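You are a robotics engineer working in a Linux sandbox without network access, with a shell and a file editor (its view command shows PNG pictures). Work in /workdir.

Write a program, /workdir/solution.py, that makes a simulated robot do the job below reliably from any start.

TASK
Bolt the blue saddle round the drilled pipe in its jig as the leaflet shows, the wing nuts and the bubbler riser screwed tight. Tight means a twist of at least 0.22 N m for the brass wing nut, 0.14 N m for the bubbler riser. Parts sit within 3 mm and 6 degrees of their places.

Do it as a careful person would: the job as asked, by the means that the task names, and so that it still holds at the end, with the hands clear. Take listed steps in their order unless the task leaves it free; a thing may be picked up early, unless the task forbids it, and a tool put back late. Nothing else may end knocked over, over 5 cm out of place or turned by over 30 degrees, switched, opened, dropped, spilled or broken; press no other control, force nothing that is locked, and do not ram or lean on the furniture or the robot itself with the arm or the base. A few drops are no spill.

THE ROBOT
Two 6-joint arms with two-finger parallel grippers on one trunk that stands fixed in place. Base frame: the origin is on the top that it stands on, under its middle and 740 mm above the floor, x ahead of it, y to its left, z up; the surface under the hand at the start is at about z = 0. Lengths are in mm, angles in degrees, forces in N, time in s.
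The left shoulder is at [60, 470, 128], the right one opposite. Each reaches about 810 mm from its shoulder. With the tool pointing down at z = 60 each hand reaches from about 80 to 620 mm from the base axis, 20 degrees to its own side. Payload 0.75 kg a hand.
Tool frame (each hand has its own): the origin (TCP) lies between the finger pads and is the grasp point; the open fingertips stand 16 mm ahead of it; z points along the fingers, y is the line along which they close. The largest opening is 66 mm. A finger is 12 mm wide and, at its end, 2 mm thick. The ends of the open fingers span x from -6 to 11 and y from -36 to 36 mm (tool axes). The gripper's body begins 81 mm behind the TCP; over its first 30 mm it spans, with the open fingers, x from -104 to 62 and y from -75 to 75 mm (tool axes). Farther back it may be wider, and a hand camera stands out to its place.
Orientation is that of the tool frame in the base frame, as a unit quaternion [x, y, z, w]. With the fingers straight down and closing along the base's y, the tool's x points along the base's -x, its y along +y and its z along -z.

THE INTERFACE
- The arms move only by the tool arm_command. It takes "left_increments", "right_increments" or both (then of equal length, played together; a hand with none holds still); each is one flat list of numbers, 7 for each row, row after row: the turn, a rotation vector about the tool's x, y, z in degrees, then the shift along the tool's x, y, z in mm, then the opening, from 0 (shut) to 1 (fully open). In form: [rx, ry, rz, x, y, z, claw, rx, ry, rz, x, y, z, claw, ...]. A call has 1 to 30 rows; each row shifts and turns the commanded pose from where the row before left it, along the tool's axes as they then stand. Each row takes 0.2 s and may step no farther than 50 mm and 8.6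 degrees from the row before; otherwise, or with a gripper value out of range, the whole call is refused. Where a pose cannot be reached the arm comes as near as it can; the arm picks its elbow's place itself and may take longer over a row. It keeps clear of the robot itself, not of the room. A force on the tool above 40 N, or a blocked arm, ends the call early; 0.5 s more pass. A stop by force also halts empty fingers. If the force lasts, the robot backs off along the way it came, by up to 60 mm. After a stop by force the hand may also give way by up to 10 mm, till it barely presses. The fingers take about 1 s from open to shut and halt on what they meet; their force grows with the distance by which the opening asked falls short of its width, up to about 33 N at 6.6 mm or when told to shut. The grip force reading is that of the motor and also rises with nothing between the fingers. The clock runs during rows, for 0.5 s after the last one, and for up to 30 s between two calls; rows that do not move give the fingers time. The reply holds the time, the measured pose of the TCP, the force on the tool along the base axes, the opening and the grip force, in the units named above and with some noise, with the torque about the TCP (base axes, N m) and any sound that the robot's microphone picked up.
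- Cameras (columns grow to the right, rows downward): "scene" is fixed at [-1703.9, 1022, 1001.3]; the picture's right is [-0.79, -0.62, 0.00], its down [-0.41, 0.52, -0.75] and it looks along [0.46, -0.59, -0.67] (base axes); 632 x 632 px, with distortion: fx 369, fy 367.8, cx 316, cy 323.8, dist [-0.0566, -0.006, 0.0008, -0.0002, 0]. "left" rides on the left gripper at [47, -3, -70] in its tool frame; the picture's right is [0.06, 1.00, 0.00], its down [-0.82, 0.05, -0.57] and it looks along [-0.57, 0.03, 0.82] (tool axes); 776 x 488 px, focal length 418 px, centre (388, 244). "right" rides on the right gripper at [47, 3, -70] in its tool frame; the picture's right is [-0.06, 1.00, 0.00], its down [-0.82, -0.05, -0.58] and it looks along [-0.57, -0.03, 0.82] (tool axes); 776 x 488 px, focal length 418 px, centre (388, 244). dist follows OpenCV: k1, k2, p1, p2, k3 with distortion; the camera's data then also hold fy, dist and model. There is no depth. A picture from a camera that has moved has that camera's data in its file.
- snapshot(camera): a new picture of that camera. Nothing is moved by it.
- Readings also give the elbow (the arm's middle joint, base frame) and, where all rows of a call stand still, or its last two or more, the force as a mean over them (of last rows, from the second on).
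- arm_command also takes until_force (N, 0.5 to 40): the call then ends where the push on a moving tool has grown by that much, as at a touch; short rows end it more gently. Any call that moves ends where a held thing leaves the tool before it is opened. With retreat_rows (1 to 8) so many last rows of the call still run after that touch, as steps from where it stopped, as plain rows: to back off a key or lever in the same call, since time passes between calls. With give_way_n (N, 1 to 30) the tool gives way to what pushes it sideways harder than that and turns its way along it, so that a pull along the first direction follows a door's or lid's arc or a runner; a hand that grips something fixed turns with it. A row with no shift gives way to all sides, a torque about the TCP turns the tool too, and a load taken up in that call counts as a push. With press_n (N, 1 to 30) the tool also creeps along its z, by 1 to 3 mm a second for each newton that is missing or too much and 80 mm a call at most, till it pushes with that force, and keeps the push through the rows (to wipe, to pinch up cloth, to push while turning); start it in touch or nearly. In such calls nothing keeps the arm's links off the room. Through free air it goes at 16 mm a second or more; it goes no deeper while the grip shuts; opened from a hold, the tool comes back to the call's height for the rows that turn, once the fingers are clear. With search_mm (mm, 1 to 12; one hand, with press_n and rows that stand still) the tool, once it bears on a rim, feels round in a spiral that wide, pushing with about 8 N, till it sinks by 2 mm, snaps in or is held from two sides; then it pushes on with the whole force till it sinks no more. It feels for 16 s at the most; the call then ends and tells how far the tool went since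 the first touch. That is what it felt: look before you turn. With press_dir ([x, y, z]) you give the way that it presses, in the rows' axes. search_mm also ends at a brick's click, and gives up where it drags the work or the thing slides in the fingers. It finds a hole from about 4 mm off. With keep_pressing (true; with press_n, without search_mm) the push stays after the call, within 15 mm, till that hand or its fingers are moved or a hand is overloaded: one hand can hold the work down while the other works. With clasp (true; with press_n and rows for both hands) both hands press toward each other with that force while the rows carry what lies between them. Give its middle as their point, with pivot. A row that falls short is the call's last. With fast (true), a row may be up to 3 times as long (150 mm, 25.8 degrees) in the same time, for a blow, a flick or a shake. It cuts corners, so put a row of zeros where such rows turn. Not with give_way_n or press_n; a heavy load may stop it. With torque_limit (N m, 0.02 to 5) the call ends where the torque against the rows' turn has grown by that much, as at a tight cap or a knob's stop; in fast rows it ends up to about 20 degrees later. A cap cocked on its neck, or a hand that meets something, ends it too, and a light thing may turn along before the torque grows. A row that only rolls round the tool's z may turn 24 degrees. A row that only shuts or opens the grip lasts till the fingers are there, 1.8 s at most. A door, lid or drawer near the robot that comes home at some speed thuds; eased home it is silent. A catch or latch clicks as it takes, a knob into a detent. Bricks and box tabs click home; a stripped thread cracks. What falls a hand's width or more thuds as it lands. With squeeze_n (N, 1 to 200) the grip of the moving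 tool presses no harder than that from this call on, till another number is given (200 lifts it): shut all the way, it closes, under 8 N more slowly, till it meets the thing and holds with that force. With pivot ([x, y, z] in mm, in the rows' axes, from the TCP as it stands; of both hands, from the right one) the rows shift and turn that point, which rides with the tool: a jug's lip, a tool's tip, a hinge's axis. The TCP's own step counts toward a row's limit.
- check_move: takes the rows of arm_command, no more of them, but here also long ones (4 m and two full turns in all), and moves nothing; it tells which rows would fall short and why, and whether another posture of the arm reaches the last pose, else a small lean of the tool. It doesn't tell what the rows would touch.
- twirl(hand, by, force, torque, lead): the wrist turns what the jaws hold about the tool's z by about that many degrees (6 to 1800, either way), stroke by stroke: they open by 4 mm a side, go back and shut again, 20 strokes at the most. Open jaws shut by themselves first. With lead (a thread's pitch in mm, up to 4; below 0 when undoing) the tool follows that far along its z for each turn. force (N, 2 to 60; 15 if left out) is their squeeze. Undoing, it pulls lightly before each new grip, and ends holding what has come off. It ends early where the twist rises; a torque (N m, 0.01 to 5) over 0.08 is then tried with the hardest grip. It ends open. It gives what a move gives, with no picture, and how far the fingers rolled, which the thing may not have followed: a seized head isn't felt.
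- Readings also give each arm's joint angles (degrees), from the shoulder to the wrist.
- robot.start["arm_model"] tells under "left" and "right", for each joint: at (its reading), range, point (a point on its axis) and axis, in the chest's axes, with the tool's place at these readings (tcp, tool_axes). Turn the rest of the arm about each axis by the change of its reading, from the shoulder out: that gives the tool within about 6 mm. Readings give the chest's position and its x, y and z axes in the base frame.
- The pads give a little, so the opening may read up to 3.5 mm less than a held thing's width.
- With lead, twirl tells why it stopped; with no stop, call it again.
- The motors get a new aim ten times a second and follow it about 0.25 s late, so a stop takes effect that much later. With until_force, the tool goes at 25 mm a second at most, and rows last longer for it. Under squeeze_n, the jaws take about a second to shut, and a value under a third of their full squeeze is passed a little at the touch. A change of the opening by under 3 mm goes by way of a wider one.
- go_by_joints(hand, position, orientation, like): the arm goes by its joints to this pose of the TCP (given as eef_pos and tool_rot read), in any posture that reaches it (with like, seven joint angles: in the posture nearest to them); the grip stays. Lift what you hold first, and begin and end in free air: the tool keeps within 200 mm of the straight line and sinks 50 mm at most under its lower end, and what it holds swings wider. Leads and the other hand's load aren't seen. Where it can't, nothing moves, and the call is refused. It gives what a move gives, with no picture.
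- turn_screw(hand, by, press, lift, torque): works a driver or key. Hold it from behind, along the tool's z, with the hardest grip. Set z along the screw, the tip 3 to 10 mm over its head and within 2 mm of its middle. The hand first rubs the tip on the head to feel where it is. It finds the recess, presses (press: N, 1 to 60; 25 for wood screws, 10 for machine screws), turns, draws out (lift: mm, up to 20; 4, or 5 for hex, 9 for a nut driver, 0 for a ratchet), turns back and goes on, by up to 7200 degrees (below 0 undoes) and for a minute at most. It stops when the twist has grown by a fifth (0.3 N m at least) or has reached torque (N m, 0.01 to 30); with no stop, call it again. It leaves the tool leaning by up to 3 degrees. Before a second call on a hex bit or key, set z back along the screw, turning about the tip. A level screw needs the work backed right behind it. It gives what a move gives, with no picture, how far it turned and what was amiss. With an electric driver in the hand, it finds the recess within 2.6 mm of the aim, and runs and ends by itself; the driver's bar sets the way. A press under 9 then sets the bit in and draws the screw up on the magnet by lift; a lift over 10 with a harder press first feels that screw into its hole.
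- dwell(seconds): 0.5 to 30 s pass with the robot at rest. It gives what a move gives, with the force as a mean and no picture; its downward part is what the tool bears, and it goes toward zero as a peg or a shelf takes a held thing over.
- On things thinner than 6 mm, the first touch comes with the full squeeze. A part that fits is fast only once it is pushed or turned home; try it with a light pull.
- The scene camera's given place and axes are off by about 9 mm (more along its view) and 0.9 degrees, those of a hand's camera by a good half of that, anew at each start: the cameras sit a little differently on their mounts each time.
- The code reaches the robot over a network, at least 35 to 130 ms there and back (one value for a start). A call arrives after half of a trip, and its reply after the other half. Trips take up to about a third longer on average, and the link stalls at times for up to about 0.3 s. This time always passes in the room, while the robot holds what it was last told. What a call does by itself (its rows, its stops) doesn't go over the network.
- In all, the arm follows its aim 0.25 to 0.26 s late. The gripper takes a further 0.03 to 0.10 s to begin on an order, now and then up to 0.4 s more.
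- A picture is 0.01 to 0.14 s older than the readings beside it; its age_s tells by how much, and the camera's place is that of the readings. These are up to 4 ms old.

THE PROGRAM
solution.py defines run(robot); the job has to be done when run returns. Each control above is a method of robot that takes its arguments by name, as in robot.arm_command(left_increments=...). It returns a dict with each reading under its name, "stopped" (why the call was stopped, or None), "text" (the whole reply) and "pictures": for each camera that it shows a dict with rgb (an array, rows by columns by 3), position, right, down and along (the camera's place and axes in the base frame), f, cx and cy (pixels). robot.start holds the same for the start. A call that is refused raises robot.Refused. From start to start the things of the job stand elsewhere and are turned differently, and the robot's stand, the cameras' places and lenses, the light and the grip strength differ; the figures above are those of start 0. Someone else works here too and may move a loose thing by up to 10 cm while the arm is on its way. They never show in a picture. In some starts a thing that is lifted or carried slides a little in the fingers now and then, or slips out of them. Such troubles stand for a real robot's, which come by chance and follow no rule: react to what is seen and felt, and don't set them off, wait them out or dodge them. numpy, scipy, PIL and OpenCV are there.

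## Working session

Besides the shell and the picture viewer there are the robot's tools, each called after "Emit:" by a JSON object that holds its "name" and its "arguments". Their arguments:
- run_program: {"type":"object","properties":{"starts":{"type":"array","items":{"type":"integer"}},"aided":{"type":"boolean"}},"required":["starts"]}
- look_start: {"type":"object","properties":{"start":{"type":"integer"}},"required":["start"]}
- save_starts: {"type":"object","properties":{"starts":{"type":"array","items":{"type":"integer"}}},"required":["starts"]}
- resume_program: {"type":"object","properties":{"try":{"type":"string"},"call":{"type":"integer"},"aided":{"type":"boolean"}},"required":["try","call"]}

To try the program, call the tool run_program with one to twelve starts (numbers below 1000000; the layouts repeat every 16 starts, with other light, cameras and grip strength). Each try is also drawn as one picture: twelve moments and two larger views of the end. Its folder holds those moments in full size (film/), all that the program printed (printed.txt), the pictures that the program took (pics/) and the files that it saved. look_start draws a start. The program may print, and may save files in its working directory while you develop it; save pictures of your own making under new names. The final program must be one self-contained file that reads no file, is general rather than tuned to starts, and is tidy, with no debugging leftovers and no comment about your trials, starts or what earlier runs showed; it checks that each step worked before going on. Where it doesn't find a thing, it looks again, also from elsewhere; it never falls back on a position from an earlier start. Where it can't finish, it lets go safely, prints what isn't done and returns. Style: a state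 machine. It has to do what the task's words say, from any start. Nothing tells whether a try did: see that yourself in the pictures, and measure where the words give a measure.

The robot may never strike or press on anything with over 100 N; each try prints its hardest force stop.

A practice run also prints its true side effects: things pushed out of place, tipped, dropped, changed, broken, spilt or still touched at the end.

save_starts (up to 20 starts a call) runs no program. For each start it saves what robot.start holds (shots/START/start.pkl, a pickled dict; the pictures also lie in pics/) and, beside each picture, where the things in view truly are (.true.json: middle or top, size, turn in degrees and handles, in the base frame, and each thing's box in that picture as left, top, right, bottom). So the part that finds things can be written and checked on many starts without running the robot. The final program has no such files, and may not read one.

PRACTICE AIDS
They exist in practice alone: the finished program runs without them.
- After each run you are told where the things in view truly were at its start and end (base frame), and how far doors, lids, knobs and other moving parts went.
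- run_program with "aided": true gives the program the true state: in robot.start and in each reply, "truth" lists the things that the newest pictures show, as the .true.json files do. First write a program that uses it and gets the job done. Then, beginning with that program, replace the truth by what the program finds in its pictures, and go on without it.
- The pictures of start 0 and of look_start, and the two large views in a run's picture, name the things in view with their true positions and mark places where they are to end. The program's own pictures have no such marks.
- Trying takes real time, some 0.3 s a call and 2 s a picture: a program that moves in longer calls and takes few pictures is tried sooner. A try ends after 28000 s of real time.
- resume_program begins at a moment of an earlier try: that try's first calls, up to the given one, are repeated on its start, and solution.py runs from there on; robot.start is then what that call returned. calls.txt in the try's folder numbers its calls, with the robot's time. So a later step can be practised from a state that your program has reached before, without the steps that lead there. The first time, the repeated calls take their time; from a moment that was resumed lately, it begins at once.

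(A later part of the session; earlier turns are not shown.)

```bash
cd /workdir; cat src/k_hand.py
```

```text
# ---------------------------------------------------------------- handling things

HOPS = [(0, 0), (0, 0), (0.8, 0), (-0.8, 0), (0, 0.8), (0, -0.8), (1.4, 0), (-1.4, 0)]
WRIST_END, WRIST_FRICTION = 160.0, 0.1


class Gone(Trouble):
    """A part is not where it was thought to be."""

    def __init__(self, thing, reason):
        super().__init__(f"the {thing.kind.name} {reason}")
        self.thing = thing


class Hand:
    """The arm with its eye, what it knows of the bench, and what it holds."""

    def __init__(self, robot):
        self.robot, self.arm = robot, Arm(robot)
        self.calibration = Calibration(self.arm)
        self.jig = Thing(JIG, pose(300, -200))
        self.things = [Thing(TURRET, pose(*SHOULDER[:2])), Thing(MAST, pose())]
        self.load = self.grip = self.hold = None

    def others(self, thing=None):
        return [other for other in self.things if other is not thing and other is not self.load]

    def lose(self, thing, reason):
        self.things.remove(thing)
        return Gone(thing, reason)

    # ---- moving and looking

    def confirm(self, went=True):
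        """After a move: the arm was not stopped, and the load is still between the fingers."""
        if self.load:
            self.load.pose = self.arm.tool @ self.hold
            if self.arm.opening < max(0.5 * self.grip.width - 1.5, 0.8):
                load, self.load = self.load, None
                raise self.lose(load, "is not in the hand")
        if not went:
            raise Trouble("the arm was stopped")

    def travel(self, goal, claw=None):
        arm = self.arm
        solids = hand_solids(round(max(claw or 0, arm.opening))) + ([self.load.mesh.box.moved(self.hold)] if self.load else [])
        self.confirm(arm.follow(route(arm, Space(self.others()), goal, solids), claw, fast=True))
        arm.resync(arm.command)
        self.confirm()

    def move(self, *goals, **how):
        self.confirm(self.arm.move(*goals, **how))

    def look(self):
        """A picture; where it shows the jig, it also keeps the calibration fresh."""
        picture = self.arm.look()
        self.confirm()
        if norm(picture.camera[:2, 3] - self.jig.pose[:2, 3]) < 170:
            screens = [t.body(picture) for t in self.things if t.kind and norm(t.middle - self.jig.pose[:3, 3]) < 220]
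            self.calibration.see_jig(picture, screens)
            self.move_jig()
        return picture

    def look_at(self, point, distance, count):
        """Pictures of a point from several sides."""
        azimuth = np.degrees(np.arctan2(*(point[:2] - SHOULDER[:2])[::-1]))
        space, pictures = Space(self.others()), []
        for spin in (0, 70, -70, 140, -140, 35, -35):
            tools = [pose(*point, rz=azimuth) @ pose(ry=-pitch) @ viewpoint((0, 0, 0), distance, spin)
                     for pitch in range(-10, 41, 10)]
            tool, cost = cheapest(tools, lambda t: awkwardness(self.arm, t, t), lambda t: space.crowding(t, FULL_OPENING))
            if len(pictures) < count and cost < 15:
                self.travel(tool, FULL_OPENING)
                pictures.append(self.look())
        return pictures

    def move_jig(self):
        """What is fitted goes with the jig."""
        self.jig.pose = self.calibration.jig
        for thing in self.things:
            if thing.seat is not None:
                thing.pose = self.jig.pose @ thing.seat

    # ---- taking and leaving

    def pick(self, thing, grip):
        """Take a thing up. Where there is room, the fingers come wide open, so that it is well seen."""
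        arm, space, pictures = self.arm, Space(self.others(thing)), []
        roomy = all(space.crowding(thing.pose @ grip.tool @ pose(z=-back), claw) < 8 for back, claw in ((35, 66), (16, 55)))
        self.travel(thing.pose @ grip.tool @ pose(z=-HOVER), FULL_OPENING if roomy else grip.opening)
        for back, claw in ((16, max(grip.opening, 45 * roomy)), (2, grip.opening)):
            pictures.append(self.look())
            lean = 1 if lean_of(thing.pose) < 1.5 else 4
            seen = refine(pictures, thing, (3, 3, 1, lean, lean, 8), self.others(thing), (8, 6, 4, 2.5, 1.5, 1, 1))
            print('  pick', back, roomy, round(seen.merit, 2), seen.last.round(2), gap(seen.pose, thing.pose))  #dbg
            if seen.merit < 0.4 or seen.last < 0.25:
                raise self.lose(thing, "is not where it was")
            thing.pose = seen.pose
            self.move(thing.pose @ grip.tool @ pose(z=-back), claw=claw, step=15)
        arm.line_up(grip.pad, apply(thing.pose, grip.point), 0, 0.9 if thing.kind.size < 30 else 1.5, 0.8, 8)
        if space.gaps(pose(z=-2.4) @ thing.pose @ grip.tool, hand_solids(grip.width)[:2]).min() < 0.5:
            arm.sink(2, grip.pad)
        print('  settled', gap(arm.tool, thing.pose @ grip.tool))  #dbg
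        arm.send([], 0, hold=2)
        print('  shut', arm.opening, arm.reply['right_finger_force'], gap(arm.tool, thing.pose @ grip.tool))  #dbg
        hold = inv(arm.tool) @ thing.pose @ grip.tool @ grip.hold
        overhung = self.jig.distance(thing.middle) < 5 and thing.middle[2] < POST_TOP - 5
        self.load, self.grip, self.hold = thing, grip, pose(y=-apply(hold, grip.point)[1]) @ hold
        self.confirm()
        self.move(arm.tool @ pose(z=-40) if overhung else pose(z=30) @ arm.tool, step=10)
        self.see_load(self.look(), (1.5, 0.3, 0.4, 1.5 + abs(grip.angles[3]) / 4, 3, 5))

    def see_load(self, picture, sigmas=(0.25, 0.2, 1.5, 1, 3, 3)):
        """Measure how the load sits between the fingers; it may have slid or swung."""
        kind, pad = self.load.kind, pose(*self.grip.pad)

        def fitted(hold, sigmas):
            return refine([picture], Thing(kind.mesh, picture.tool @ hold, kind), sigmas, (), (6, 4, 2.5, 1.5, 1, 1),
                          picture.tool @ pad)

        seen, to_camera = fitted(self.hold, sigmas), inv(self.arm.mount)
        if seen.merit < 0.5:
            shifts = grid(about(9, 0.7), [0], about(9, 0.7)) @ to_camera[:3, :3].T
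            ranking = []
            for angle in about(36, 6):
                swung = to_camera @ pad @ pose(ry=angle) @ inv(pad) @ self.hold
                ranking.append(Outline(picture, kind.mesh, swung, spacing=6).search([swung], shifts, 4))
            ranking.sort(key=lambda entry: -entry[1])
            other = max((fitted(self.arm.mount @ slid, (1.5, 0.3, 1.5, 1.5, 4, 5)) for slid, _ in ranking[:2]), key=lambda t: t.merit)
            print('  slid?', round(seen.merit, 2), round(other.merit, 2), gap(inv(picture.tool) @ other.pose, self.hold))  #dbg
            seen = other if other.merit > seen.merit + 0.08 else seen
        print('  load', round(seen.merit, 2), self.arm.opening, gap(inv(picture.tool) @ seen.pose, self.hold))  #dbg
        if seen.merit > 0.35:
            self.hold, self.load.pose = inv(picture.tool) @ seen.pose, seen.pose

    def let_go(self):
        """Open a little, draw back along the fingers, and open fully."""
        arm = self.arm
        self.load = None
        arm.send([], min(self.grip.width + 7, FULL_OPENING), hold=2)
        self.move(arm.tool @ pose(z=-25), step=8)
        self.move(raised(arm, arm.tool, 25), claw=FULL_OPENING, step=10, hold=1)

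    def set_down(self, spot):
        """Leave the load on a free spot of the table, as nearly upright as the grip allows."""
        def goal():
            place = choose_rest(self.arm, Space(self.others()), self.load.kind, spot, self.grip, self.hold)[0]
            if place is None:
                raise Trouble(f"the {self.load.kind.name} can't be set down as it is held")
            print('  rest', six(place), lean_of(place))  #dbg
            return place

        place, before = goal(), self.hold
        self.travel(pose(z=25) @ place @ inv(self.hold))
        self.see_load(self.look())
        if norm(gap(self.hold, before)) > 5:
            place = goal()
            self.travel(pose(z=25) @ place @ inv(self.hold))
        self.move(pose(z=4) @ place @ inv(self.hold), step=8)
        self.move(pose(z=-TOUCH) @ place @ inv(self.hold), step=2, learn=False)
        self.let_go()

    # ---- fitting a part

    def measure(self, step, pictures, place=None, loosen=1.0):
        """The step's part, fitted to the pictures. The outlet rocks, so it is not trusted to hide what lies on it."""
        part = step.part
        place = part.pose if place is None else place
        screens = [t for t in self.things if t is not part and (t.kind is not OUTLETS or part.kind is BOLTS)]
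        return refine(pictures, Thing(part.mesh, place, part.kind), loosen * step.play, screens,
                      (8, 6, 4, 2.5, 1.5, 1, 1), place @ pose(*part.kind.middle))

    def update(self, step, seen, least):
        """Take over a measurement of a fitted part if it is good enough, and tell whether it was."""
        print('  seated', step.kind.name, round(seen.merit, 2), round(seen.support, 2), gap(seen.pose, step.part.pose), six(inv(self.jig.pose) @ seen.pose), truth(step.kind.name.split()[-1]))  #dbg
        if seen.merit > least:
            step.part.pose, step.part.seat = seen.pose, inv(self.jig.pose) @ seen.pose
        return seen.merit > least

    def inspect(self, step, picture):
        """Measure how the step's part sits; unless the picture shows that all is well, look from other sides too."""
        if self.update(step, self.measure(step, [picture]), 0.45) and step.sits_well():
            return
        part = step.part
        pictures = [picture, *self.look_at(part.middle, 170, 2)]
        place = turned_to_hole(pictures, part) if part.kind is PIPES else part.pose
        guesses = [pose(z=z) @ place for z in np.linspace(0, step.entry - step.height, 4)]
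        if not self.update(step, max((self.measure(step, pictures, g, 3) for g in guesses), key=lambda t: t.merit), 0.3):
            step.part = None
            raise self.lose(part, "is not in its place")

    def choose_place(self, step, grip, hold, space):
        """The pose at which a part that is held so is best let go, its height over the seat, and the cost."""
        for extra in range(4):
            release = max(step.release, 0) + extra if extra else step.release
            seat = pose(z=max(release, 0)) @ self.jig.pose @ step.aim()
            goals = step.kind.twins(seat)
            if step.pitch:
                goals = [tool @ hold for tool in helix(self.arm, seat, hold, np.arange(-WRIST_END, 0, 15), 0)]
            goal, cost = choose_goal(self.arm, space, goals, grip, hold,
                                     lambda goal: bool(step.pitch) * (self.arm.joints(goal @ inv(hold))[5] + WRIST_END) / 30)
            if goal is not None:
                break
        return goal, release, cost + 0.4 * extra

    def choose_seat(self, step):
        """The seat in the jig's frame, turned as suits the load, and the height at which the fingers must let go."""
        goal, release, _ = self.choose_place(step, self.grip, self.hold, Space(self.others()))
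        if goal is None:
            raise Trouble(f"the {step.kind.name} can't be fitted as it is held")
        return pose(z=-max(release, 0)) @ inv(self.jig.pose) @ goal, release

    def over(self, seat, height):
        """The tool pose with the load at a height over a seat."""
        return pose(z=height) @ self.jig.pose @ seat @ inv(self.hold)

    def height_over(self, seat):
        return (self.arm.tool @ self.hold)[2, 3] - seat[2, 3]

    def insert(self, step):
        """Bring the load over its seat and feel it in, trying a little to each side where it sticks."""
        seat, release = self.choose_seat(step)
        self.travel(self.over(seat, step.entry + 30))
        picture = self.look()
        self.see_load(picture)
        if step.base:
            self.update(step.base, self.measure(step.base, [picture]), 0.45)
        seat, release = self.choose_seat(step)
        if norm(gap(self.over(seat, 0), self.arm.tool)[3:]) > 12:
            self.travel(self.over(seat, step.entry + 30))
        gates = list(step.gates)
        for hop in HOPS:
            while gates and (self.pass_gate(seat, *gates[0], hop, release) or step.pitch):
                gates, hop = gates[1:], (0, 0)
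            if not gates:
                if self.start_thread(step, self.load.pose) if step.pitch else self.lower_home(step, seat, release):
                    return
                gates, (seat, release) = list(step.gates), self.choose_seat(step)
        raise Trouble(f"the {step.kind.name} does not go in")

    def pass_gate(self, seat, entry, base, hop, release):
        """Centre the load just over a gate and lower it. Tells whether it went through."""
        arm = self.arm
        self.move(self.over(seat, entry + 5), step=8)
        self.see_load(self.look())
        self.move(self.over(seat, entry + 2.5), step=8)
        point, shift = self.hold[:3, 3], np.clip(base.mouth() - seat[:2, 3], -1.2, 1.2) if base else 0
        arm.line_up(point, apply(self.jig.pose, seat[:3, 3] + [*np.add(shift, hop), entry]), 2, 0.4)
        self.confirm()
        print('  gate', entry, hop, shift, 'jig', self.calibration.support, gap(arm.tool @ self.hold, self.jig.pose @ seat))  #dbg
        for depth in (3.5, 4.5):
            self.confirm(arm.sink(self.height_over(seat) - max(entry - depth, release), point))
            print('      at', gap(arm.tool @ self.hold, self.jig.pose @ seat), arm.reply['right_wrist_force'])  #dbg
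            if self.height_over(seat) < max(entry - 2.5, release + 1.2):
                return True
        return False

    def lower_home(self, step, seat, release):
        """Lower the load the rest of the way. Tells whether it got there."""
        for level in np.arange(release + 4, self.height_over(seat) - 3, 6)[::-1]:
            self.move(self.over(seat, level), step=2, learn=False)
            print('      at', gap(self.arm.tool @ self.hold, self.jig.pose @ seat), self.arm.reply['right_wrist_force'])  #dbg
            if self.height_over(seat) > level + 5:
                return False
        for _ in range(2):
            if self.height_over(seat) > max(release, 0) + 1.2:
                self.confirm(self.arm.sink(self.height_over(seat) - release, self.hold[:3, 3]))
                print('      at', gap(self.arm.tool @ self.hold, self.jig.pose @ seat), self.arm.reply['right_wrist_force'])  #dbg
        self.see_load(self.look())
        return self.height_over(seat) < max(release, 0) + 3 and lean_of(self.load.pose) < 8 + 2 * step.play[3]

    def true_pipe(self, step):
        """If the pipe has rolled, roll it back by its free end. Tells whether it had to."""
        arm, pipe, space = self.arm, step.part, Space(self.others(step.part))
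        axes = self.jig.pose @ step.seat
        grips = [Grip(Handle((x, 0, 0), 2 * PIPE_RADIUS, (4,)), 4, yaw) for x in (-57, 57) for yaw in ALONG]
        grip = cheapest(grips, lambda g: arm.strain(axes @ g.tool) + space.crowding(axes @ g.tool, g.opening))[0]
        if not grip:
            raise Trouble("the pipe's ends can't be reached")
        tool = axes @ grip.tool
        self.travel(viewpoint(apply(axes, grip.point), 150, yaw_of(tool @ DOWN)), FULL_OPENING)
        picture = self.look()
        seen = refine([picture], Thing(PIPE, axes, PIPES), (1, 1, 0.5, 0.01, 0.5, 0.5), self.others(pipe), centre=axes)
        roll = roll_by_print(picture, seen.pose)
        print('  roll', roll, round(seen.merit, 2), truth('pipe'))  #dbg
        if roll is None or abs(roll) < 4:
            return False
        self.travel(tool @ pose(z=-HOVER))
        self.move(tool, claw=grip.opening, step=12)
        arm.send([], 0, hold=2)
        self.move(axes @ pose(rx=-roll) @ inv(axes) @ arm.tool, swing=2, learn=False)
        self.grip = grip
        self.let_go()
        pipe.seat = pose(rz=yaw_of(pipe.seat) - yaw_of(step.seat)) @ step.seat
        return True

    # ---- threads

    def drive(self, step, axis, hold, height, end, torque, fast=False):
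        """Turn a part inward, until the wrist stands at end or the torque is met. Tells whether it went all the way."""
        start = self.arm.q[5]
        wrists = steps_to(start, end, 24 if fast else 8.2)
        poses = helix(self.arm, axis, hold, wrists, height - step.pitch * (wrists - start) / 360)
        went = self.arm.follow(poses, learn=False, torque_limit=torque, fast=fast)
        print('    drive', went, round(height, 1), round(self.arm.q[5], 1), self.arm.reply['right_wrist_torque'], self.arm.reply['right_wrist_force'], gap(self.arm.tool @ hold, axis)[:3], self.arm.opening, truth(step.kind.name))  #dbg
        self.confirm(went or "torque" in str(self.arm.reply["stopped"]))
        return went

    def start_thread(self, step, place):
        """Grip the part anew as it stands on its thread, press it on and give it a turn. If it binds, turn it back."""
        arm, axis = self.arm, self.jig.pose @ step.aim()
        self.grip = Grip(step.handle, step.handle.depths[0])
        self.hold, before = self.grip.hold, arm.q[5]
        wrist = arm.joints(frame(axis[:3, 3], pose(rz=yaw_of(place))) @ self.grip.tool)[5]
        wrist = before + wrap(wrist - before, step.kind.period or 1)
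        arm.send([], self.grip.width + 5, hold=1)
        self.move(helix(arm, axis, self.hold, [wrist], step.release)[0], step=3, swing=4)
        arm.send([], 0, hold=1)
        print('    regrip', arm.opening, gap(arm.tool @ self.hold, axis), truth(step.kind.name))  #dbg
        if self.drive(step, axis, self.hold, step.release - 3.5, WRIST_END, 0.15):
            return True
        wrists = steps_to(arm.q[5], -WRIST_END - 5, 16)
        self.confirm(arm.follow(helix(arm, axis, self.hold, wrists, np.linspace(0, 2, len(wrists)) + step.release),
                                learn=False, fast=True))
        return False

    def twist_home(self, step, axis, hold, height):
        """Turn on by small steps until the wrist bears well over the twist that is asked, or more than that twist
        for so long that the fingers must be slipping. Tells whether it did."""
        arm, twists = self.arm, []
        for wrist in np.arange(arm.q[5] + 4, WRIST_END + 10, 4):
            self.confirm(arm.follow(helix(arm, axis, hold, [wrist], height), hold=2, learn=False))
            twists.append(arm.reply["right_wrist_torque"][2] - WRIST_FRICTION)
            print('    twist', round(wrist, 1), round(arm.q[5], 1), arm.reply['right_wrist_torque'], arm.opening, arm.reply['right_finger_force'])  #dbg
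            if twists[-1] > 1.5 * step.twist + 0.04 or len(twists) >= 12 and np.mean(twists[-12:]) > step.twist:
                return True
        return False

    def wind_nut(self, step):
        """Push a wing nut round by some half turns, with the fingers as a fork between its wings.
        Tells how far it turned and whether its twist was met."""
        arm, nut = self.arm, step.part
        fork, gap_width, play, lift, end = inv(pose(z=14.5) @ DOWN @ pose(-3, 0, -FINGERTIP)), 16, 43, 13, 125

        def over(wrists, heights):
            return helix(arm, self.jig.pose @ step.aim(), fork, wrists, heights)

        def between_wings():
            return wrap(arm.joints(pose(*nut.pose[:3, 3], rz=yaw_of(nut.pose)) @ inv(fork))[5] + 75, 180) - 75

        expected = step.height
        self.travel(over([between_wings()], expected + 24)[0], 34)
        self.inspect(step, self.look())
        height, start = step.height, between_wings()
        self.move(over([start], height + lift + 2)[0], claw=gap_width, hold=1)
        if height > max(expected + 2, step.release - 1.5):
            self.start_thread(step, nut.pose)
            nut.seat = inv(self.jig.pose) @ arm.tool @ self.hold
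            self.let_go()
            raise Trouble("the wing nut had not taken its thread")
        way_in, turned = [], 0
        for _ in range(int(np.clip(round(2 * height / step.pitch), 2, 5))):
            self.confirm(arm.follow(way_in + over(start, height + np.array([5, 0])), learn=False, fast=True))
            if (arm.tool @ fork)[2, 3] > step.seat[2, 3] + height + 5:
                raise Trouble("the fingers did not get between the wings")
            axis = self.jig.pose @ step.aim()
            firm = (not self.drive(step, axis, fork, height, end, step.twist, fast=height > 2)
                    and self.twist_home(step, axis, fork, height - 0.5))
            wrist = arm.q[5]
            turned += wrist - play - start
            height -= step.pitch * (wrist - play - start) / 360
            nut.seat = inv(self.jig.pose) @ over([wrist - play], height)[0] @ fork
            self.move_jig()
            way_out = over(wrist - np.array([20, 30, 35, 35]), height + np.array([0, 7, lift, lift]))
            if wrist < end - 5 or firm:
                arm.follow(way_out[:1], gap_width + 3, learn=False)
                break
            start = wrist - play - 180
            way_in = way_out + over([*steps_to(wrist - 35, start, 24), start], height + lift)
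        self.confirm(arm.follow(way_out + [pose(z=12) @ way_out[-1]], learn=False, fast=True))
        return turned, firm

    def wind_riser(self, step):
        """Screw the riser in by its head, gripping it anew for each turn.
        Tells how far the hand turned until the twist rose, and whether the twist was met."""
        arm, grip = self.arm, Grip(step.handle, step.handle.depths[0])
        hold = grip.hold

        def over(wrists, heights):
            return helix(arm, self.jig.pose @ step.aim(), hold, wrists, heights)

        self.travel(over([-WRIST_END], step.height + HOVER)[0], FULL_OPENING)
        self.inspect(step, self.look())
        height, turned = step.height, 0
        self.move(over([-WRIST_END], height)[0], claw=grip.opening, step=12)
        for _ in range(int(np.clip(round(height / step.pitch) + 2, 2, 4))):
            arm.send([], 0, hold=1)
            axis = self.jig.pose @ step.aim()
            free = self.drive(step, axis, hold, height - 1, WRIST_END, step.twist, fast=height > 6)
            turned += arm.q[5] + WRIST_END
            height -= step.pitch * (arm.q[5] + WRIST_END) / 360
            firm = not free and self.twist_home(step, axis, hold, height - 1)
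            step.part.seat[2, 3] = step.seat[2, 3] + height
            arm.send([], grip.opening, hold=1)
            if firm:
                break
            self.confirm(arm.follow(over(steps_to(arm.q[5], -WRIST_END, 24), height), learn=False, fast=True))
        self.move_jig()
        self.move(pose(z=HOVER) @ arm.tool, step=12)
        arm.resync()
        return turned, firm
```

```bash
cd /workdir; cat src/c_view.py src/f_models.py src/g_calib.py
```

```text
# ---------------------------------------------------------------- pictures and edge fitting

OPPONENT = np.array([[0.35, 0.45, 0.20], [1.10, -1.10, 0.0], [-0.45, -0.45, 0.90]], np.float32)


class Picture:
    """One picture of a hand camera; 'blind' marks the pixels that the fingers cover."""

    def __init__(self, data):
        self.rgb = np.ascontiguousarray(data["rgb"][..., :3])
        self.height, self.width = self.rgb.shape[:2]
        self.f = float(data["f"])
        self.centre = np.array([data["cx"], data["cy"]], float) - 0.5
        self.smooth = cv2.GaussianBlur(self.rgb.astype(np.float32), (0, 0), 0.7)
        self.colour = self.smooth @ OPPONENT.T
        self.set_blind(np.zeros((self.height, self.width), bool))

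    def set_blind(self, mask):
        self.blind, self._bins = mask, {}

    def project(self, points):
        return points[..., :2] / np.maximum(points[..., 2:], 1.0) * self.f + self.centre

    def ray(self, pixel):
        pixel = np.asarray(pixel, float)
        return np.concatenate([(pixel - self.centre) / self.f, np.ones(pixel.shape[:-1] + (1,))], -1)

    def look_up(self, image, pixels):
        u = np.clip(np.rint(pixels[..., 0]), 0, self.width - 1).astype(int)
        v = np.clip(np.rint(pixels[..., 1]), 0, self.height - 1).astype(int)
        return image[v, u]

    def shows(self, pixels, margin=3):
        inside = ((pixels >= margin) & (pixels < [self.width - margin, self.height - margin])).all(-1)
        return inside & ~self.look_up(self.blind, pixels)

    def silhouette(self, bodies, margin=0):
        """The pixels that bodies cover, given as (mesh, pose in the camera frame)."""
        mask = np.zeros((self.height, self.width), np.uint8)
        for mesh, t in bodies:
            quads = apply(t, mesh.points)[mesh.quads[mesh.facing(inv(t)[:3, 3])]]
            for quad in self.project(quads[(quads[..., 2] > 5).all(1)]):
                cv2.fillConvexPoly(mask, np.rint(quad).astype(np.int32), 1)
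        return cv2.dilate(mask, cv2.getStructuringElement(cv2.MORPH_ELLIPSE, (2 * margin + 1,) * 2)) > 0

    @cached_property
    def chroma(self):
        """Red and blue against green, on a log scale."""
        tone = np.log(self.smooth + 20)
        return tone[..., ::2] - tone[..., 1:2]

    def likeness(self, hues, pixels):
        """How much the pixels look like one of the hues, from 0 to 1."""
        chroma = self.look_up(self.chroma, pixels)
        return np.max([np.exp(-0.5 * (norm(chroma - hue[:2]) / hue[2]) ** 2) for hue in hues], 0)

    def edge_bins(self, spread):
        """For eight directions, how clearly an edge runs across that direction, from 0 to 1."""
        if spread not in self._bins:
            tone = np.log(self.smooth + 30) @ (OPPONENT * np.float32([[0.6], [1.0], [1.0]])).T
            tone = cv2.GaussianBlur(tone, (0, 0), 0.45 * spread)
            dx, dy = cv2.Sobel(tone, -1, 1, 0) / 8, cv2.Sobel(tone, -1, 0, 1) / 8
            xx, xy, yy = (dx * dx).sum(2), (dx * dy).sum(2), (dy * dy).sum(2)
            power = xx + yy + (0.05 / (0.8 + 0.45 * spread)) ** 2
            bins = [((xx - yy) * np.cos(a) + 2 * xy * np.sin(a)) / power for a in np.arange(8) * np.pi / 4]
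            bins = np.maximum(np.stack(bins, -1), -0.3).astype(np.float32)
            bins[self.blind] = 0
            bins[[0, -1]] = bins[:, [0, -1]] = 0
            self._bins[spread] = bins
        return self._bins[spread]

    def edges_near(self, pixels, normals, reach):
        """For each point, the offset along its normal of the likeliest edge, and that edge's clarity."""
        steps = np.arange(-2 * reach - 1.5, 2 * reach + 1.6, 0.5)
        line = pixels[:, None] + steps[None, :, None] * normals[:, None]
        along = normals[:, None, ::-1] * [1, -1]
        profile = sum(cv2.remap(self.colour, (line + k * along).astype(np.float32), None, cv2.INTER_LINEAR,
                                borderMode=cv2.BORDER_REPLICATE) for k in (-1, 0, 1)) / 3
        slope = norm(profile[:, 2:] - profile[:, :-2])
        before, here, after = slope[:, :-2], slope[:, 1:-1], slope[:, 2:]
        peak = (here >= before) & (here > after) & self.shows(line[:, 2:-2], 2)
        offset = steps[2:-2] + 0.25 * np.clip((before - after) / np.minimum(before - 2 * here + after, -1e-6), -1, 1)
        merit = peak * here / (here + 15) * np.exp(-0.5 * (offset / reach) ** 2)
        best = np.arange(len(pixels)), merit.argmax(1)
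        return offset[best], (merit[best] > 0) * here[best] ** 2 / (here[best] ** 2 + 36)


def hidden(points, bodies):
    """Which points (camera frame) lie behind the bodies, given as (mesh, pose in the camera frame)."""
    covered = np.zeros(len(points), bool)
    if not len(points):
        return covered
    rays = np.c_[points[:, :2] / points[:, 2:], np.ones(len(points))].astype(np.float32)
    for mesh, t in bodies:
        quads = apply(t, mesh.points)[mesh.quads[mesh.facing(inv(t)[:3, 3])]]
        quads = quads[(quads[..., 2] > 5).all(1)]
        flat = quads[..., :2] / quads[..., 2:]
        quads = quads[((flat.max(1) > rays[:, :2].min(0)) & (flat.min(1) < rays[:, :2].max(0))).all(1)]
        faces = np.concatenate([quads[:, [0, 1, 2]], quads[:, [0, 2, 3]]])
        faces = faces[np.abs(np.linalg.det(faces)) > 1e-3]
        if len(faces):
            shares = (rays @ np.linalg.inv(faces).astype(np.float32).transpose(1, 2, 0).reshape(3, -1))
            a, b, c = np.split(shares, 3, axis=1)
            nearer = (a + b + c) * (points[:, 2:] - 0.7).astype(np.float32) > 1
            covered |= ((np.minimum(np.minimum(a, b), c) >= 0) & nearer).any(1)
    return covered


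class Outline:
    """Points on those edges of a mesh that a picture should show."""

    def __init__(self, picture, mesh, t, others=(), spacing=4.0, whole=False):
        front = mesh.facing(inv(t)[:3, 3])[mesh.sides]
        rim = front[:, 0] != front[:, 1]
        edges = np.flatnonzero(rim | (mesh.crease & front[:, 0]))
        ends = apply(t, mesh.points[mesh.ends[edges]])
        length = norm(picture.project(ends[:, 1]) - picture.project(ends[:, 0])) * (ends[..., 2] > 15).all(1)
        run = np.r_[0, np.cumsum(np.minimum(length, 1500))]
        marks = np.arange(spacing / 2, run[-1], spacing)
        at = np.searchsorted(run, marks) - 1
        share = ((marks - run[at]) / np.diff(run)[at])[:, None]
        seen = ends[at, 0] * (1 - share) + ends[at, 1] * share
        keep = picture.shows(picture.project(seen)) | whole
        keep[keep] = ~hidden(seen[keep], [(mesh, t), *others])
        self.edges, self.share = edges[at[keep]], share[keep]
        a, b = mesh.points[mesh.ends[self.edges]].transpose(1, 0, 2)
        self.points, self.ways = a + (b - a) * self.share, unit(b - a)
        self.weights = mesh.trust[self.edges] * np.where(rim[self.edges], 1.0, 0.7)
        self.picture = picture

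    def place(self, t):
        """Pixels and normals with the mesh at pose t."""
        points = apply(t, self.points)
        pixels = self.picture.project(points)
        way = unit(self.picture.project(points + 0.1 * self.ways @ t[:3, :3].T) - pixels)
        return pixels, way[:, ::-1] * [1, -1]

    def sweep(self, t, shifts, spread):
        """Mean edge clarity under the outline at pose t, for each of many shifts along the camera's axes."""
        picture, normals = self.picture, self.place(t)[1]
        which = np.rint(np.arctan2(normals[:, 1], normals[:, 0]) * 8 / np.pi).astype(np.int32) % 8
        points, shifts = apply(t, self.points).astype(np.float32), np.asarray(shifts, np.float32)
        bins, weights = picture.edge_bins(spread).ravel(), np.float32(self.weights / max(self.weights.sum(), 1e-9))
        out = []
        for first in range(0, len(shifts), 400):
            x, y, z = (shifts[first:first + 400, k, None] + points[:, k] for k in range(3))
            scale = picture.f / np.maximum(z, 1)
            u = np.clip(x * scale + float(picture.centre[0] + 0.5), 0, picture.width - 1).astype(np.int32)
            v = np.clip(y * scale + float(picture.centre[1] + 0.5), 0, picture.height - 1).astype(np.int32)
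            out.append(bins.take((v * picture.width + u) * 8 + which) @ weights)
        return np.concatenate(out)

    def search(self, poses, shifts, spread):
        """The best of some poses under many shifts, and its score."""
        merit = np.array([self.sweep(t, shifts, spread) for t in poses])
        i, k = np.unravel_index(merit.argmax(), merit.shape)
        return pose(*shifts[k]) @ poses[i], merit[i, k]


class Fit:
    """Gauss-Newton fit of parameters x to the edges in pictures.

    layout(x) lists (picture, mesh, pose in the camera frame, fitted); a mesh that is not fitted only hides.
    """

    def __init__(self, layout, x, mean, information, reaches=(4, 2.5, 1.5, 1.0, 1.0), spacing=4.0):
        x = np.array(x, float)
        for reach in reaches:
            items = layout(x)
            found = []
            for i, (picture, mesh, t, fitted) in enumerate(items):
                if fitted:
                    others = [(m, u) for k, (p, m, u, _) in enumerate(items) if p is picture and k != i]
                    outline = Outline(picture, mesh, t, others, spacing)
                    if len(outline.points):
                        pixels, normals = outline.place(t)
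                        offset, clarity = picture.edges_near(pixels, normals, reach)
                        found.append((i, outline, normals, (pixels * normals).sum(1) + offset, clarity))
            self.x, self.information, self.support, self.seen = x, 0 * information, {}, {}
            if not found:
                return

            def misses(y):
                at = layout(y)
                return np.concatenate([(o.picture.project(apply(at[i][2], o.points)) * n).sum(1) - aim
                                       for i, o, n, aim, _ in found])

            miss, jacobian = slopes(misses, x)
            weight = np.concatenate([o.weights * clarity for _, o, _, _, clarity in found]) * spacing / 4
            step = np.zeros(len(x))
            for _ in range(4):
                robust = weight / (1 + ((miss + jacobian @ step) / (0.55 * reach)) ** 2)
                own = jacobian.T @ (jacobian * robust[:, None])
                step = np.linalg.solve(own + information, information @ (mean - x) - jacobian.T @ (robust * miss))
            x = x + step
            close = np.abs(miss + jacobian @ step) < 1.0
            for i, outline, _, _, clarity in found:
                hit, close = close[:len(clarity)], close[len(clarity):]
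                self.seen[i] = outline.weights.sum() * spacing
                self.support[i] = (outline.weights * clarity * hit).sum() / outline.weights.sum()
            self.x, self.information = x, own
# ---------------------------------------------------------------- the things of the job

POST_X, POST_TOP, BOARD_TOP = 40.0, 40.0, 16.0
FLANGE, FLANGE_GAP, PIPE_RADIUS, PRINT_ANGLE = 4.6, 2.5, 16.7, 50.0


def jig_solids():
    """x runs from post to post, y along the pipe."""
    solids = [block(-62.2, 62.2, -125.15, 125.15, 0, BOARD_TOP, lines={0: 0.15})]
    for a in (-1, 1):
        post = [circle(13, BOARD_TOP), circle(13, POST_TOP), hexagon(14.4, POST_TOP), hexagon(14.4, POST_TOP - 5)]
        solids += [Solid(post, trust=0.15, lines={0: 0, 1: 2, 2: 1, 3: 0}).moved(pose(x=a * POST_X)),
                   block(-29.85, 29.85, a * 101.4, a * 115.9, BOARD_TOP, 50.3, trust=0.5, lines={0: 0}),
                   block(-29.85, 29.85, a * 80.1, a * 101.4, BOARD_TOP, 28.8, trust=0.3, lines={0: 0})]
        for b in (-1, 1):
            solids += [block(b * 17.8, b * 29.85, a * 80.1, a * 101.4, 28.8, 44.1, trust=0.3, lines={0: 0}),
                       spot(3.4, 12, 2).moved(pose(b * 53.5, a * 116.8, BOARD_TOP + 0.3))]
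    return solids


def arch():
    """Half a saddle, about the pipe's axis (x)."""
    inner, outer, top = 16.9, 21.4, FLANGE_GAP + FLANGE
    a, b = (np.linspace(s, np.pi - s, 13) for s in (np.arcsin(top / outer), np.arcsin(FLANGE_GAP / inner)))
    bend = np.c_[-outer * np.cos(a), outer * np.sin(a), -inner * np.cos(b), inner * np.sin(b)]
    return strap(24, [(-53, top, -53, FLANGE_GAP), *bend, (53, top, 53, FLANGE_GAP)])


def bolt_holes(z):
    return [spot(4.75, trust=1.5).moved(pose(y=side * POST_X, z=z)) for side in (-1, 1)]


def pipe_solids():
    mouth = circle(6.2, 0, 24)
    mouth[:, 2] = np.sqrt(PIPE_RADIUS ** 2 - mouth[:, 1] ** 2)
    tube = lathe([(13.3, -100), (PIPE_RADIUS, -100), (PIPE_RADIUS, 100), (13.3, 100)], 48, lines={0: 0.5, 3: 0.5})
    return [tube.moved(pose(ry=90)), Solid([mouth, mouth + [0, 0, 0.02]], trust=0, lines={1: 3})]


def nut_solids():
    wing = [(7.6, 4.2), (11.2, 6.5), (15.4, 12), (17.25, 19.1), (15.1, 22.6), (9.8, 22.1), (8.8, 20.4), (6.25, 12.7)]
    wing = Solid([[(x, y, z) for x, z in wing] for y in (1.5, -1.5)])
    return [lathe([(8.15, 0), (6.65, 12.7), (4.25, 12.7), (4.25, 1)], 24, lines={0: 0.3, 3: 0}), wing, wing.moved(pose(rz=180))]


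def rack_solids():
    """The board with a ridge under each washer and a holder at its other end."""
    ridges = [block(-22, 22, y - 4, y + 4, 8, 16, trust=0.3, lines={0: 0}) for y in RIDGES]
    holder = lathe([(12, 8), (12, 16), (6.35, 16), (6.35, 8)], 24, trust=0.5, lines={0: 0, 3: 0})
    return [block(-26, 26, -85, 85, 0, 8, lines={0: 0.2}), *ridges, holder.moved(pose(y=55))]


def cradle_solids():
    """The pipe rest: two V-blocks on a bar."""
    cheek = Solid([[(x, 19.5, 4), (x, 28, 12.5), (x, 19.5, 21), (x, 11, 12.5)] for x in (-10, 10)])
    solids = [block(-55, 55, -7, 7, 0, 8, lines={0: 0.3})]
    for x in (-65, 65):
        solids += [block(x - 10, x + 10, -28, 28, 0, 8, trust=0.5), cheek.moved(pose(x)), cheek.moved(pose(x, rz=180))]
    return solids


RIDGES = (0.0, -55.0)
TURRET = Mesh([lathe([(108, 0), (108, 20), (76, 20), (76, 75), (58, 75), (58, 160)], 16)])
MAST = Mesh([lathe([(55, 0), (55, 60), (40, 60), (40, 560)], 16)])
CRADLE = Mesh(cradle_solids())
LEAFLET = Mesh([Solid([[(0, y, 0), (193, y, 0), (153, y, 265)] for y in (210, -210)], lines={0: 0.3, 1: 0.3})])
JIG = Mesh(jig_solids())
RACK = Mesh(rack_solids())
BOARDS = {JIG: BOARD_TOP, RACK: 8.0}
BOLT = Mesh([Solid([hexagon(13.05, 0, 6), hexagon(13.05, 5.3, 6)], lines={0: 0.2}),
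             lathe([(4, 5.3), (4, 29.3), (3, 31.2)], 24, lines={0: 0.3, 2: 1.5})])
LOWER = Mesh([arch().moved(pose(z=22.2, ry=180)), block(-24, 24, -11.75, 11.75, 0, 4, trust=0.2), *bolt_holes(19.7)])
PIPE = Mesh(pipe_solids())
GROMMET = Mesh([lathe([(5.5, 0), (5.5, 8.5), (11, 8.5), (11, 10.8), (7, 10.8), (7, 20.3), (6.2, 21.2), (3.3, 21.2), (3.3, 12)],
                      24, lines={0: 0.2, 3: 0.4, 4: 0.2, 6: 0.3, 7: 2, 8: 0})])
OUTLET = Mesh([arch().moved(pose(z=-FLANGE_GAP)), *bolt_holes(FLANGE),
               lathe([(14.55, 12), (14.55, 43.4), (14, 44), (11.9, 44), (10.9, 43), (10.9, 22)], lines={0: 0, 5: 0})])
WASHER = Mesh([lathe([(10, 0), (10, 1.8), (4.5, 1.8), (4.5, 0)], 32, lines={0: 0.1, 3: 0})])
NUT = Mesh(nut_solids())
RISER = Mesh([lathe([(10.3, 0), (10.5, 14), (10.5, 62.7)], lines={0: 0.3, 1: 0, 2: 0}),
              lathe([(13.5, 62.7), (12.4, 79.8)], trust=0.3),
              lathe([(11, 84.7), (11, 86.5), (4, 88)], lines={0: 0.3, 2: 0})])
# ---------------------------------------------------------------- calibration at the jig

def viewpoint(target, distance, yaw, pitch=0.0, roll=0.0, off_axis=18.0):
    """The tool pose that shows the target in the free part of the picture, ahead of the fingers."""
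    axes = pose(rz=yaw) @ pose(ry=-pitch) @ pose(rx=roll) @ DOWN
    sight = np.array([-np.sin(np.radians(off_axis)), 0, np.cos(np.radians(off_axis))])
    return frame(np.asarray(target) - axes[:3, :3] @ (distance * sight + CAMERA_MOUNT[:3, 3]), axes)


def radial(azimuth, radius, height, pitch=0.0, spin=0.0):
    """A tool pose in polar terms about the shoulder; the fingers point outward by pitch."""
    return pose(*SHOULDER[:2], rz=azimuth) @ pose(radius, 0, height, ry=-pitch) @ pose(rz=spin) @ DOWN


class Calibration:
    """What the readings miss, from pictures of the jig and of the fingers.

    x holds five joint offsets, the camera's seat (6), the height and lean of the arm's base (3) and the jig's place (3).
    """

    SIGMAS = np.r_[1.5, 1.5, [3] * 3, [6] * 3, [0.35] * 3, 1.5, 0.4, 0.4, 15, 15, 5]
    READING_NOISE = np.diag(np.r_[[0.15] * 3, [0.06] * 3] ** 2)

    def __init__(self, arm):
        self.arm = arm
        self.x, self.mean, self.information = np.zeros(17), np.zeros(17), precision(self.SIGMAS)
        self.covariance = np.linalg.inv(self.information)
        self.sightings = []

    @property
    def jig(self):
        return pose(*self.x[14:16], rz=self.x[16])

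    @staticmethod
    def chain(x):
        """Joint offsets, camera seat and base."""
        base = pose(*SHOULDER + [0, 0, x[11]], *x[12:14]) @ pose(*-SHOULDER)
        return np.r_[0, x[:5]], CAMERA_MOUNT @ pose(*x[5:11]), base

    def jig_in_camera(self, x, q_read):
        offsets, mount, base = self.chain(x)
        return inv(base @ forward(q_read + offsets) @ mount) @ pose(*x[14:16], rz=x[16])

    def see_fingers(self, pictures):
        """The fingertips show where the camera sits on the hand."""
        meshes = [Mesh(finger_solids(p.opening)[:2]) for p in pictures]
        for picture in pictures:
            picture.set_blind(np.broadcast_to(np.arange(picture.height)[:, None] > 330, picture.blind.shape))
        shifts, nominal = grid(*[np.arange(-18, 18.1, 1)] * 3), inv(CAMERA_MOUNT)
        merit = sum(Outline(p, m, nominal, spacing=8).sweep(nominal, -shifts, 4) for p, m in zip(pictures, meshes))
        fit = Fit(lambda x: [(p, m, inv(CAMERA_MOUNT @ pose(*x)), True) for p, m in zip(pictures, meshes)],
                  np.r_[shifts[merit.argmax()], 0, 0, 0], np.zeros(6), 10 * self.information[5:11, 5:11])
        if max(fit.support.values(), default=0) > 0.45:
            jacobian = slopes(lambda x: apply(inv(CAMERA_MOUNT @ pose(*x)), [4, 0, 10]), fit.x)[1]
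            known = jacobian.T @ precision(0.2, 0.2, 0.35) @ jacobian
            self.information[5:11, 5:11] += known
            self.mean[5:11] = np.linalg.solve(self.information[5:11, 5:11], known @ fit.x)
            self.solve()
        for picture in pictures:
            self.arm.register(picture)
        return fit

    def spot_jig(self, picture, near):
        """Look for the jig round a point of the table. Tells whether it was found."""
        outline = Outline(picture, JIG, picture.view @ pose(*near), spacing=10, whole=True)
        shifts = grid(np.arange(-140, 141, 5), np.arange(-200, 201, 5), [0]) @ picture.camera[:3, :3]
        poses = [picture.view @ pose(*near, rz=yaw) for yaw in range(-44, 45, 4)]
        found = picture.camera @ outline.search(poses, shifts, 4)[0]
        self.x[14:] = self.mean[14:] = *found[:2, 3], yaw_of(found)
        self.information[14:, 14:] = precision(60, 60, 15)
        return self.see_jig(picture, spotted=True)

    def see_jig(self, picture, hiders=(), spotted=False):
        """Take in a picture of the jig; hiders are (mesh, pose in the camera frame). Tells whether it was of use."""
        expected = self.jig_in_camera(self.x, picture.q_read)
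        jacobian = slopes(lambda x: gap(self.jig_in_camera(x, picture.q_read), expected), self.x)[1]
        doubt = jacobian @ self.covariance @ jacobian.T + self.READING_NOISE
        outline = Outline(picture, JIG, expected, hiders, spacing=8)
        self.support = 0
        if len(outline.points) < 40:
            return False
        start, blur = np.zeros(6), np.sqrt(doubt[0, 0] + doubt[1, 1]) * picture.f / abs(expected[2, 3])
        if blur > 2.5 and not spotted:
            span, twist = min(3 * blur, 60) * expected[2, 3] / picture.f, min(3 * np.sqrt(doubt[5, 5]), 9)
            poses = [nudged(expected, [0, 0, 0, 0, 0, a]) for a in np.linspace(-twist, twist, 9)]
            start = gap(outline.search(poses, grid(*[np.linspace(-span, span, 31)] * 2, [0]), 4)[0], expected)
        fit = Fit(lambda x: [(picture, JIG, nudged(expected, x), True)] + [(picture, *h, False) for h in hiders],
                  start, np.zeros(6), np.linalg.inv(doubt), (5, 4, 3, 2, 1.5, 1, 1) if blur > 2.5 else (2.5, 1.5, 1, 1))
        self.support = fit.support.get(0, 0)
        if self.support < 0.5 or fit.x @ np.linalg.solve(doubt, fit.x) > 100:
            return False
        unpulled = fit.x + np.linalg.solve(fit.information + 1e-6 * np.eye(6), np.linalg.solve(doubt, fit.x))
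        known = np.linalg.inv(np.linalg.inv(0.15 * fit.information + 1e-6 * np.eye(6)) + self.READING_NOISE)
        self.sightings.append((picture.q_read, nudged(expected, unpulled), known))
        self.solve()
        self.arm.register(picture)
        return True

    def solve(self):
        for _ in range(2):
            information, pull = self.information.copy(), self.information @ (self.mean - self.x)
            for q_read, seen, known in self.sightings:
                miss, jacobian = slopes(lambda x: gap(self.jig_in_camera(x, q_read), seen), self.x)
                known = known / max(1.0, miss @ known @ miss / 20) if len(self.sightings) > 8 else known
                information += jacobian.T @ known @ jacobian
                pull -= jacobian.T @ known @ miss
            self.covariance = np.linalg.inv(information)
            self.x = self.x + self.covariance @ pull
        self.arm.offsets, self.arm.mount, self.arm.base = self.chain(self.x)
```

```bash
cd /workdir; cat dev/lib.py dev/t67.py dev/t70.py dev/g.sh dev/ed.py dev/build.py
```

```text
import glob,sys,os
sys.path.insert(0,'/workdir/dev')
for _f in sorted(glob.glob('/workdir/src/[a-y]_*.py')): exec(compile(open(_f).read(),_f,'exec'))
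from data import *
from sheet import sheet
np.set_printoptions(suppress=True,linewidth=170,precision=2)
def pic(v):
    d=dict(v['cam']);d['rgb']=cv2.imread(v['file'])[...,::-1]
    return Picture(d)
def draw(p,items,scale=2,box=None,pad=15,gain=1.0,spacing=3):
    """items: (mesh,t)"""
    im=cv2.resize(np.clip(p.rgb[...,::-1]*float(gain),0,255).astype(np.uint8),None,fx=scale,fy=scale,interpolation=cv2.INTER_CUBIC);allp=[]
    for k,(m,t) in enumerate(items):
        o=Outline(p,m,t,[it for j,it in enumerate(items) if j!=k],spacing)
        if not len(o.points): continue
        px,_=o.place(t)
        if k==0: allp.append(px)
        for u in (px+.5)*scale-.5: cv2.circle(im,(int(round(u[0]*8)),int(round(u[1]*8))),6,[(0,0,255),(255,0,255),(0,255,255),(255,255,0)][k%4],-1,cv2.LINE_AA,3)
    if box=='auto' and allp:
        a=np.concatenate(allp);box=[*np.maximum(a.min(0)-pad,0),*(a.max(0)+pad)]
    if box is not None and box!='auto':
        b=[max(0,int(x*scale)) for x in box];im=im[b[1]:b[3],b[0]:b[2]]
    return im
def shape_ba(build,P,free,pics,ts,reaches=(3,2,1.5,1,1,1),pose_info=None,others=None,sig=1.0,spacing=3):
    """ts: poses of the object in each camera; each is refined freely (with a weak prior)."""
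    P=dict(P);ts=list(ts);n=len(free);P0=dict(P);t0=list(ts)
    for reach in reaches:
        M=build(P);dM=[(build({**P,k:P[k]+.01}).points-M.points)/.01 for k in free]
        H=np.eye(n)/sig**2;g=np.array([P0[k]-P[k] for k in free])/sig**2;blocks=[];rms=[]
        for j,(p,t) in enumerate(zip(pics,ts)):
            o=Outline(p,M,t,others[j] if others else (),spacing)
            if len(o.points)<5: blocks.append(None);continue
            px,nr=o.place(t);off,cl=p.edges_near(px,nr,reach)
            f=lambda pts,tt:(p.project(apply(tt,pts))*nr).sum(1)
            b,Jp=slopes(lambda x:f(o.points,nudged(t,x)),np.zeros(6))
            e=M.ends[o.edges]
            Js=np.stack([(f(o.points+.01*(d[e[:,0]]*(1-o.share)+d[e[:,1]]*o.share),t)-b)/.01 for d in dM],1)
            w=o.weights*cl/(1+(off/(.55*reach))**2);rms.append(np.sqrt((w*off**2).sum()/w.sum()))
            I=np.eye(6)*.01 if pose_info is None else pose_info
            A=Jp.T@(Jp*w[:,None])+I;B=Jp.T@(Js*w[:,None]);c=Jp.T@(w*off)+I@gap(t0[j],t)
            H+=Js.T@(Js*w[:,None])-B.T@np.linalg.solve(A,B);g+=Js.T@(w*off)-B.T@np.linalg.solve(A,c);blocks.append((A,B,c))
        d=np.linalg.solve(H,g)
        for k,x in zip(free,d): P[k]+=x
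        ts=[t if b is None else nudged(t,np.linalg.solve(b[0],b[2]-b[1]@d)) for t,b in zip(ts,blocks)]
    print('rms',round(np.mean(rms),3),{k:round(float(P[k]),2) for k in P})
    return P,ts
def dark_blind(p):
    p.blind=cv2.dilate(cv2.morphologyEx((p.smooth.max(2)-p.smooth.min(2)<12).astype(np.uint8)*(p.smooth.max(2)<75),cv2.MORPH_OPEN,np.ones((15,15))),np.ones((9,9)))>0
    return p
def offline(run,x=None):
    """registered pictures of a run, the calibration and all truth seen"""
    V,L=load(run)
    if x is None: x=pickle.load(open(run+'/cal.pkl','rb'))
    A=Arm.__new__(Arm);A.offsets,A.mount,A.base=Calibration.chain(x);C=Calibration(A);C.x=x
    P=[A.develop(dict(v['cam'],rgb=cv2.imread(v['file'])[...,::-1]),v['opening']) for v in V if v['side']=='right']
    T={}
    for n,k,r in L:
        for o in r.get('truth') or []: T.setdefault((o['name'],*np.round(o['centre'][:2],-1)),o)
    return A,C,P,list(T.values())
import io
class _Log: pass
class _U(pickle.Unpickler):
    def persistent_load(s,k): return globals().get('Trouble' if k[1]=='Gone' else k[1])
    def find_class(s,m,n): return globals()[n] if n in globals() and not m.startswith(('numpy','builtins')) else super().find_class(m,n)
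def truth(n): return ''
def checkpoint(*a): pass
def job_at(run,call=None):
    """the checkpointed Job of a run (the last one by default)"""
    exec(compile(open('/workdir/src/z_job.py').read(),'z_job','exec'),globals())
    S=pickle.load(open(f'/workdir/runs/{run}/states.pkl','rb'))
    return _U(io.BytesIO(S[call or max(S)][1])).load()
def shots(run,J,ids):
    V,L=load('/workdir/runs/'+run);out=[]
    for i in ids:
        v=V[i];p=J.hand.arm.develop(dict(v['cam'],rgb=cv2.imread(v['file'])[...,::-1]),v['opening']);p.truth=v['truth'] or [];p.index=i;out.append(p)
    return out
def crop(p,point,mm,items=(),size=350,gain=1.0,spacing=4,label=''):
    c=apply(p.view,point);u=p.project(c);r=mm*p.f/max(c[2],10)
    im=draw(p,[(t.mesh,p.view@t.pose) for t in items],4,gain=gain,spacing=spacing)
    M=np.array([[size/8/r,0,-(u[0]-r)*size/2/r],[0,size/8/r,-(u[1]-r)*size/2/r]])
    im=cv2.warpAffine(im,M,(size,size),flags=cv2.INTER_AREA);cv2.putText(im,f'{getattr(p,"index","")} {label}',(3,14),0,.5,(0,255,255),1);return im
from lib import *
import lib,time
for run,call,sets,k,xy in (('024_start37',189,(range(52,55),range(55,58),range(199,202)),GROMMETS,(319,-510)),('020_start1',1136,([171,172,173],),NUTS,(345,-228)),('023_start21',50,(range(13),range(20)),GROMMETS,(440,105))):
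    J=job_at(run,call)
    for ids in sets:
        P=shots(run,J,ids);t0=time.time()
        print(run,[(t.middle,round(lean_of(t.pose)),round(t.merit,2)) for t in search(P,k,[t for t in J.hand.things if t.kind is not k],square(xy,30),1,True,.1)],round(time.time()-t0,1))
run='024_start25'
for call in (49,130,313): print(job_at(run,call).hand.calibration.x, len(job_at(run,call).hand.calibration.sightings))
J=job_at(run,49);C=J.hand.calibration
for q,seen,known in C.sightings:
    m=gap(C.jig_in_camera(C.x,q),seen);print(q.round(),m,round(m@known@m,1))
from lib import *
import lib
for run in ('016_start3','016_start4','016_start6','016_start7','020_start1','022_start8','023_start21','024_start37','024_start25'):
    S=pickle.load(open(f'/workdir/runs/{run}/states.pkl','rb'));J=job_at(run,min(S));P=shots(run,J,range(20))
    mh=mat_hue(P[:13]);print(run,'mat',np.round(mh[:2],2),end=' ')
    T=[t for t in J.hand.things if t.kind in (BOLTS,PIPES,NUTS,GROMMETS,LOWERS,RACKS)]
    R=[t for t in T if t.kind is RACKS][0]
    T+=[Thing(WASHER,pose(*R.pose[:2,3],rz=yaw_of(R.pose))@pose(0,y,16),WASHERS) for y in RIDGES]
    for k in (WASHERS,BOLTS,PIPES,NUTS,GROMMETS,LOWERS,RACKS):
        cs=[]
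        for t in T:
            if t.kind is k:
                for p in best_views(P,t,[],3):
                    f=refine([p],t,(4,4,.01,.01,.01,.01))
                    mask=p.silhouette([f.body(p)])&~p.blind
                    px=np.argwhere(cv2.erode(mask.astype(np.uint8),np.ones((3,3))))[:,::-1]
                    if len(px): cs.append(p.look_up(p.chroma,px))
        c=np.concatenate(cs);print(k.name[:4],np.median(c,0).round(2),end=' ')
    print()
#!/bin/bash
# g.sh RUN REGEX : matching lines of a log, compactly
grep -E "$2" /workdir/runs/$1/out.txt | sed 's/np.float64//g; s/np.int64//g; s/array//g; s/  */ /g' | cut -c1-${W:-170}
def sub(f,a,b):
    s=open(f).read();assert s.count(a)==1,(f,a,s.count(a));open(f,'w').write(s.replace(a,b))
def between(f,a,b,new):
    s=open(f).read();i=s.index(a);k=s.index(b,i) if b else len(s);open(f,'w').write(s[:i]+new+s[k:])
A,B,C,E,F,G,H,I,J,K,Z=['/workdir/src/'+n+'.py' for n in 'a_geom b_mesh c_view e_arm f_models g_calib h_kinds i_find j_room k_hand z_job'.split()]
import glob,sys,pickle,base64,zlib
"""build.py final | dev [files] [run@call]"""
parts=[open(f).read().strip('\n') for f in sorted(glob.glob('/workdir/src/*.py'))]
s='\n\n\n'.join(parts)+'\n'
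if sys.argv[1]=='final': s=''.join(l for l in s.splitlines(True) if not l.rstrip().endswith('#dbg'))
else:
    for f in sys.argv[2:]:
        if '@' in f:
            run,call=f.split('@');st=pickle.load(open(f'/workdir/runs/{run}/states.pkl','rb'))[int(call)]
            s+=f"\nCALL0={call}\nSTATE={base64.b64encode(zlib.compress(st[1])).decode()!r}\n";print('state',st[0])
        else: s+='\n\n'+open(f).read()
    s+=open('/workdir/dev/wrap.py').read()
compile(s,'solution.py','exec')
open('/workdir/solution.py','w').write(s)
```

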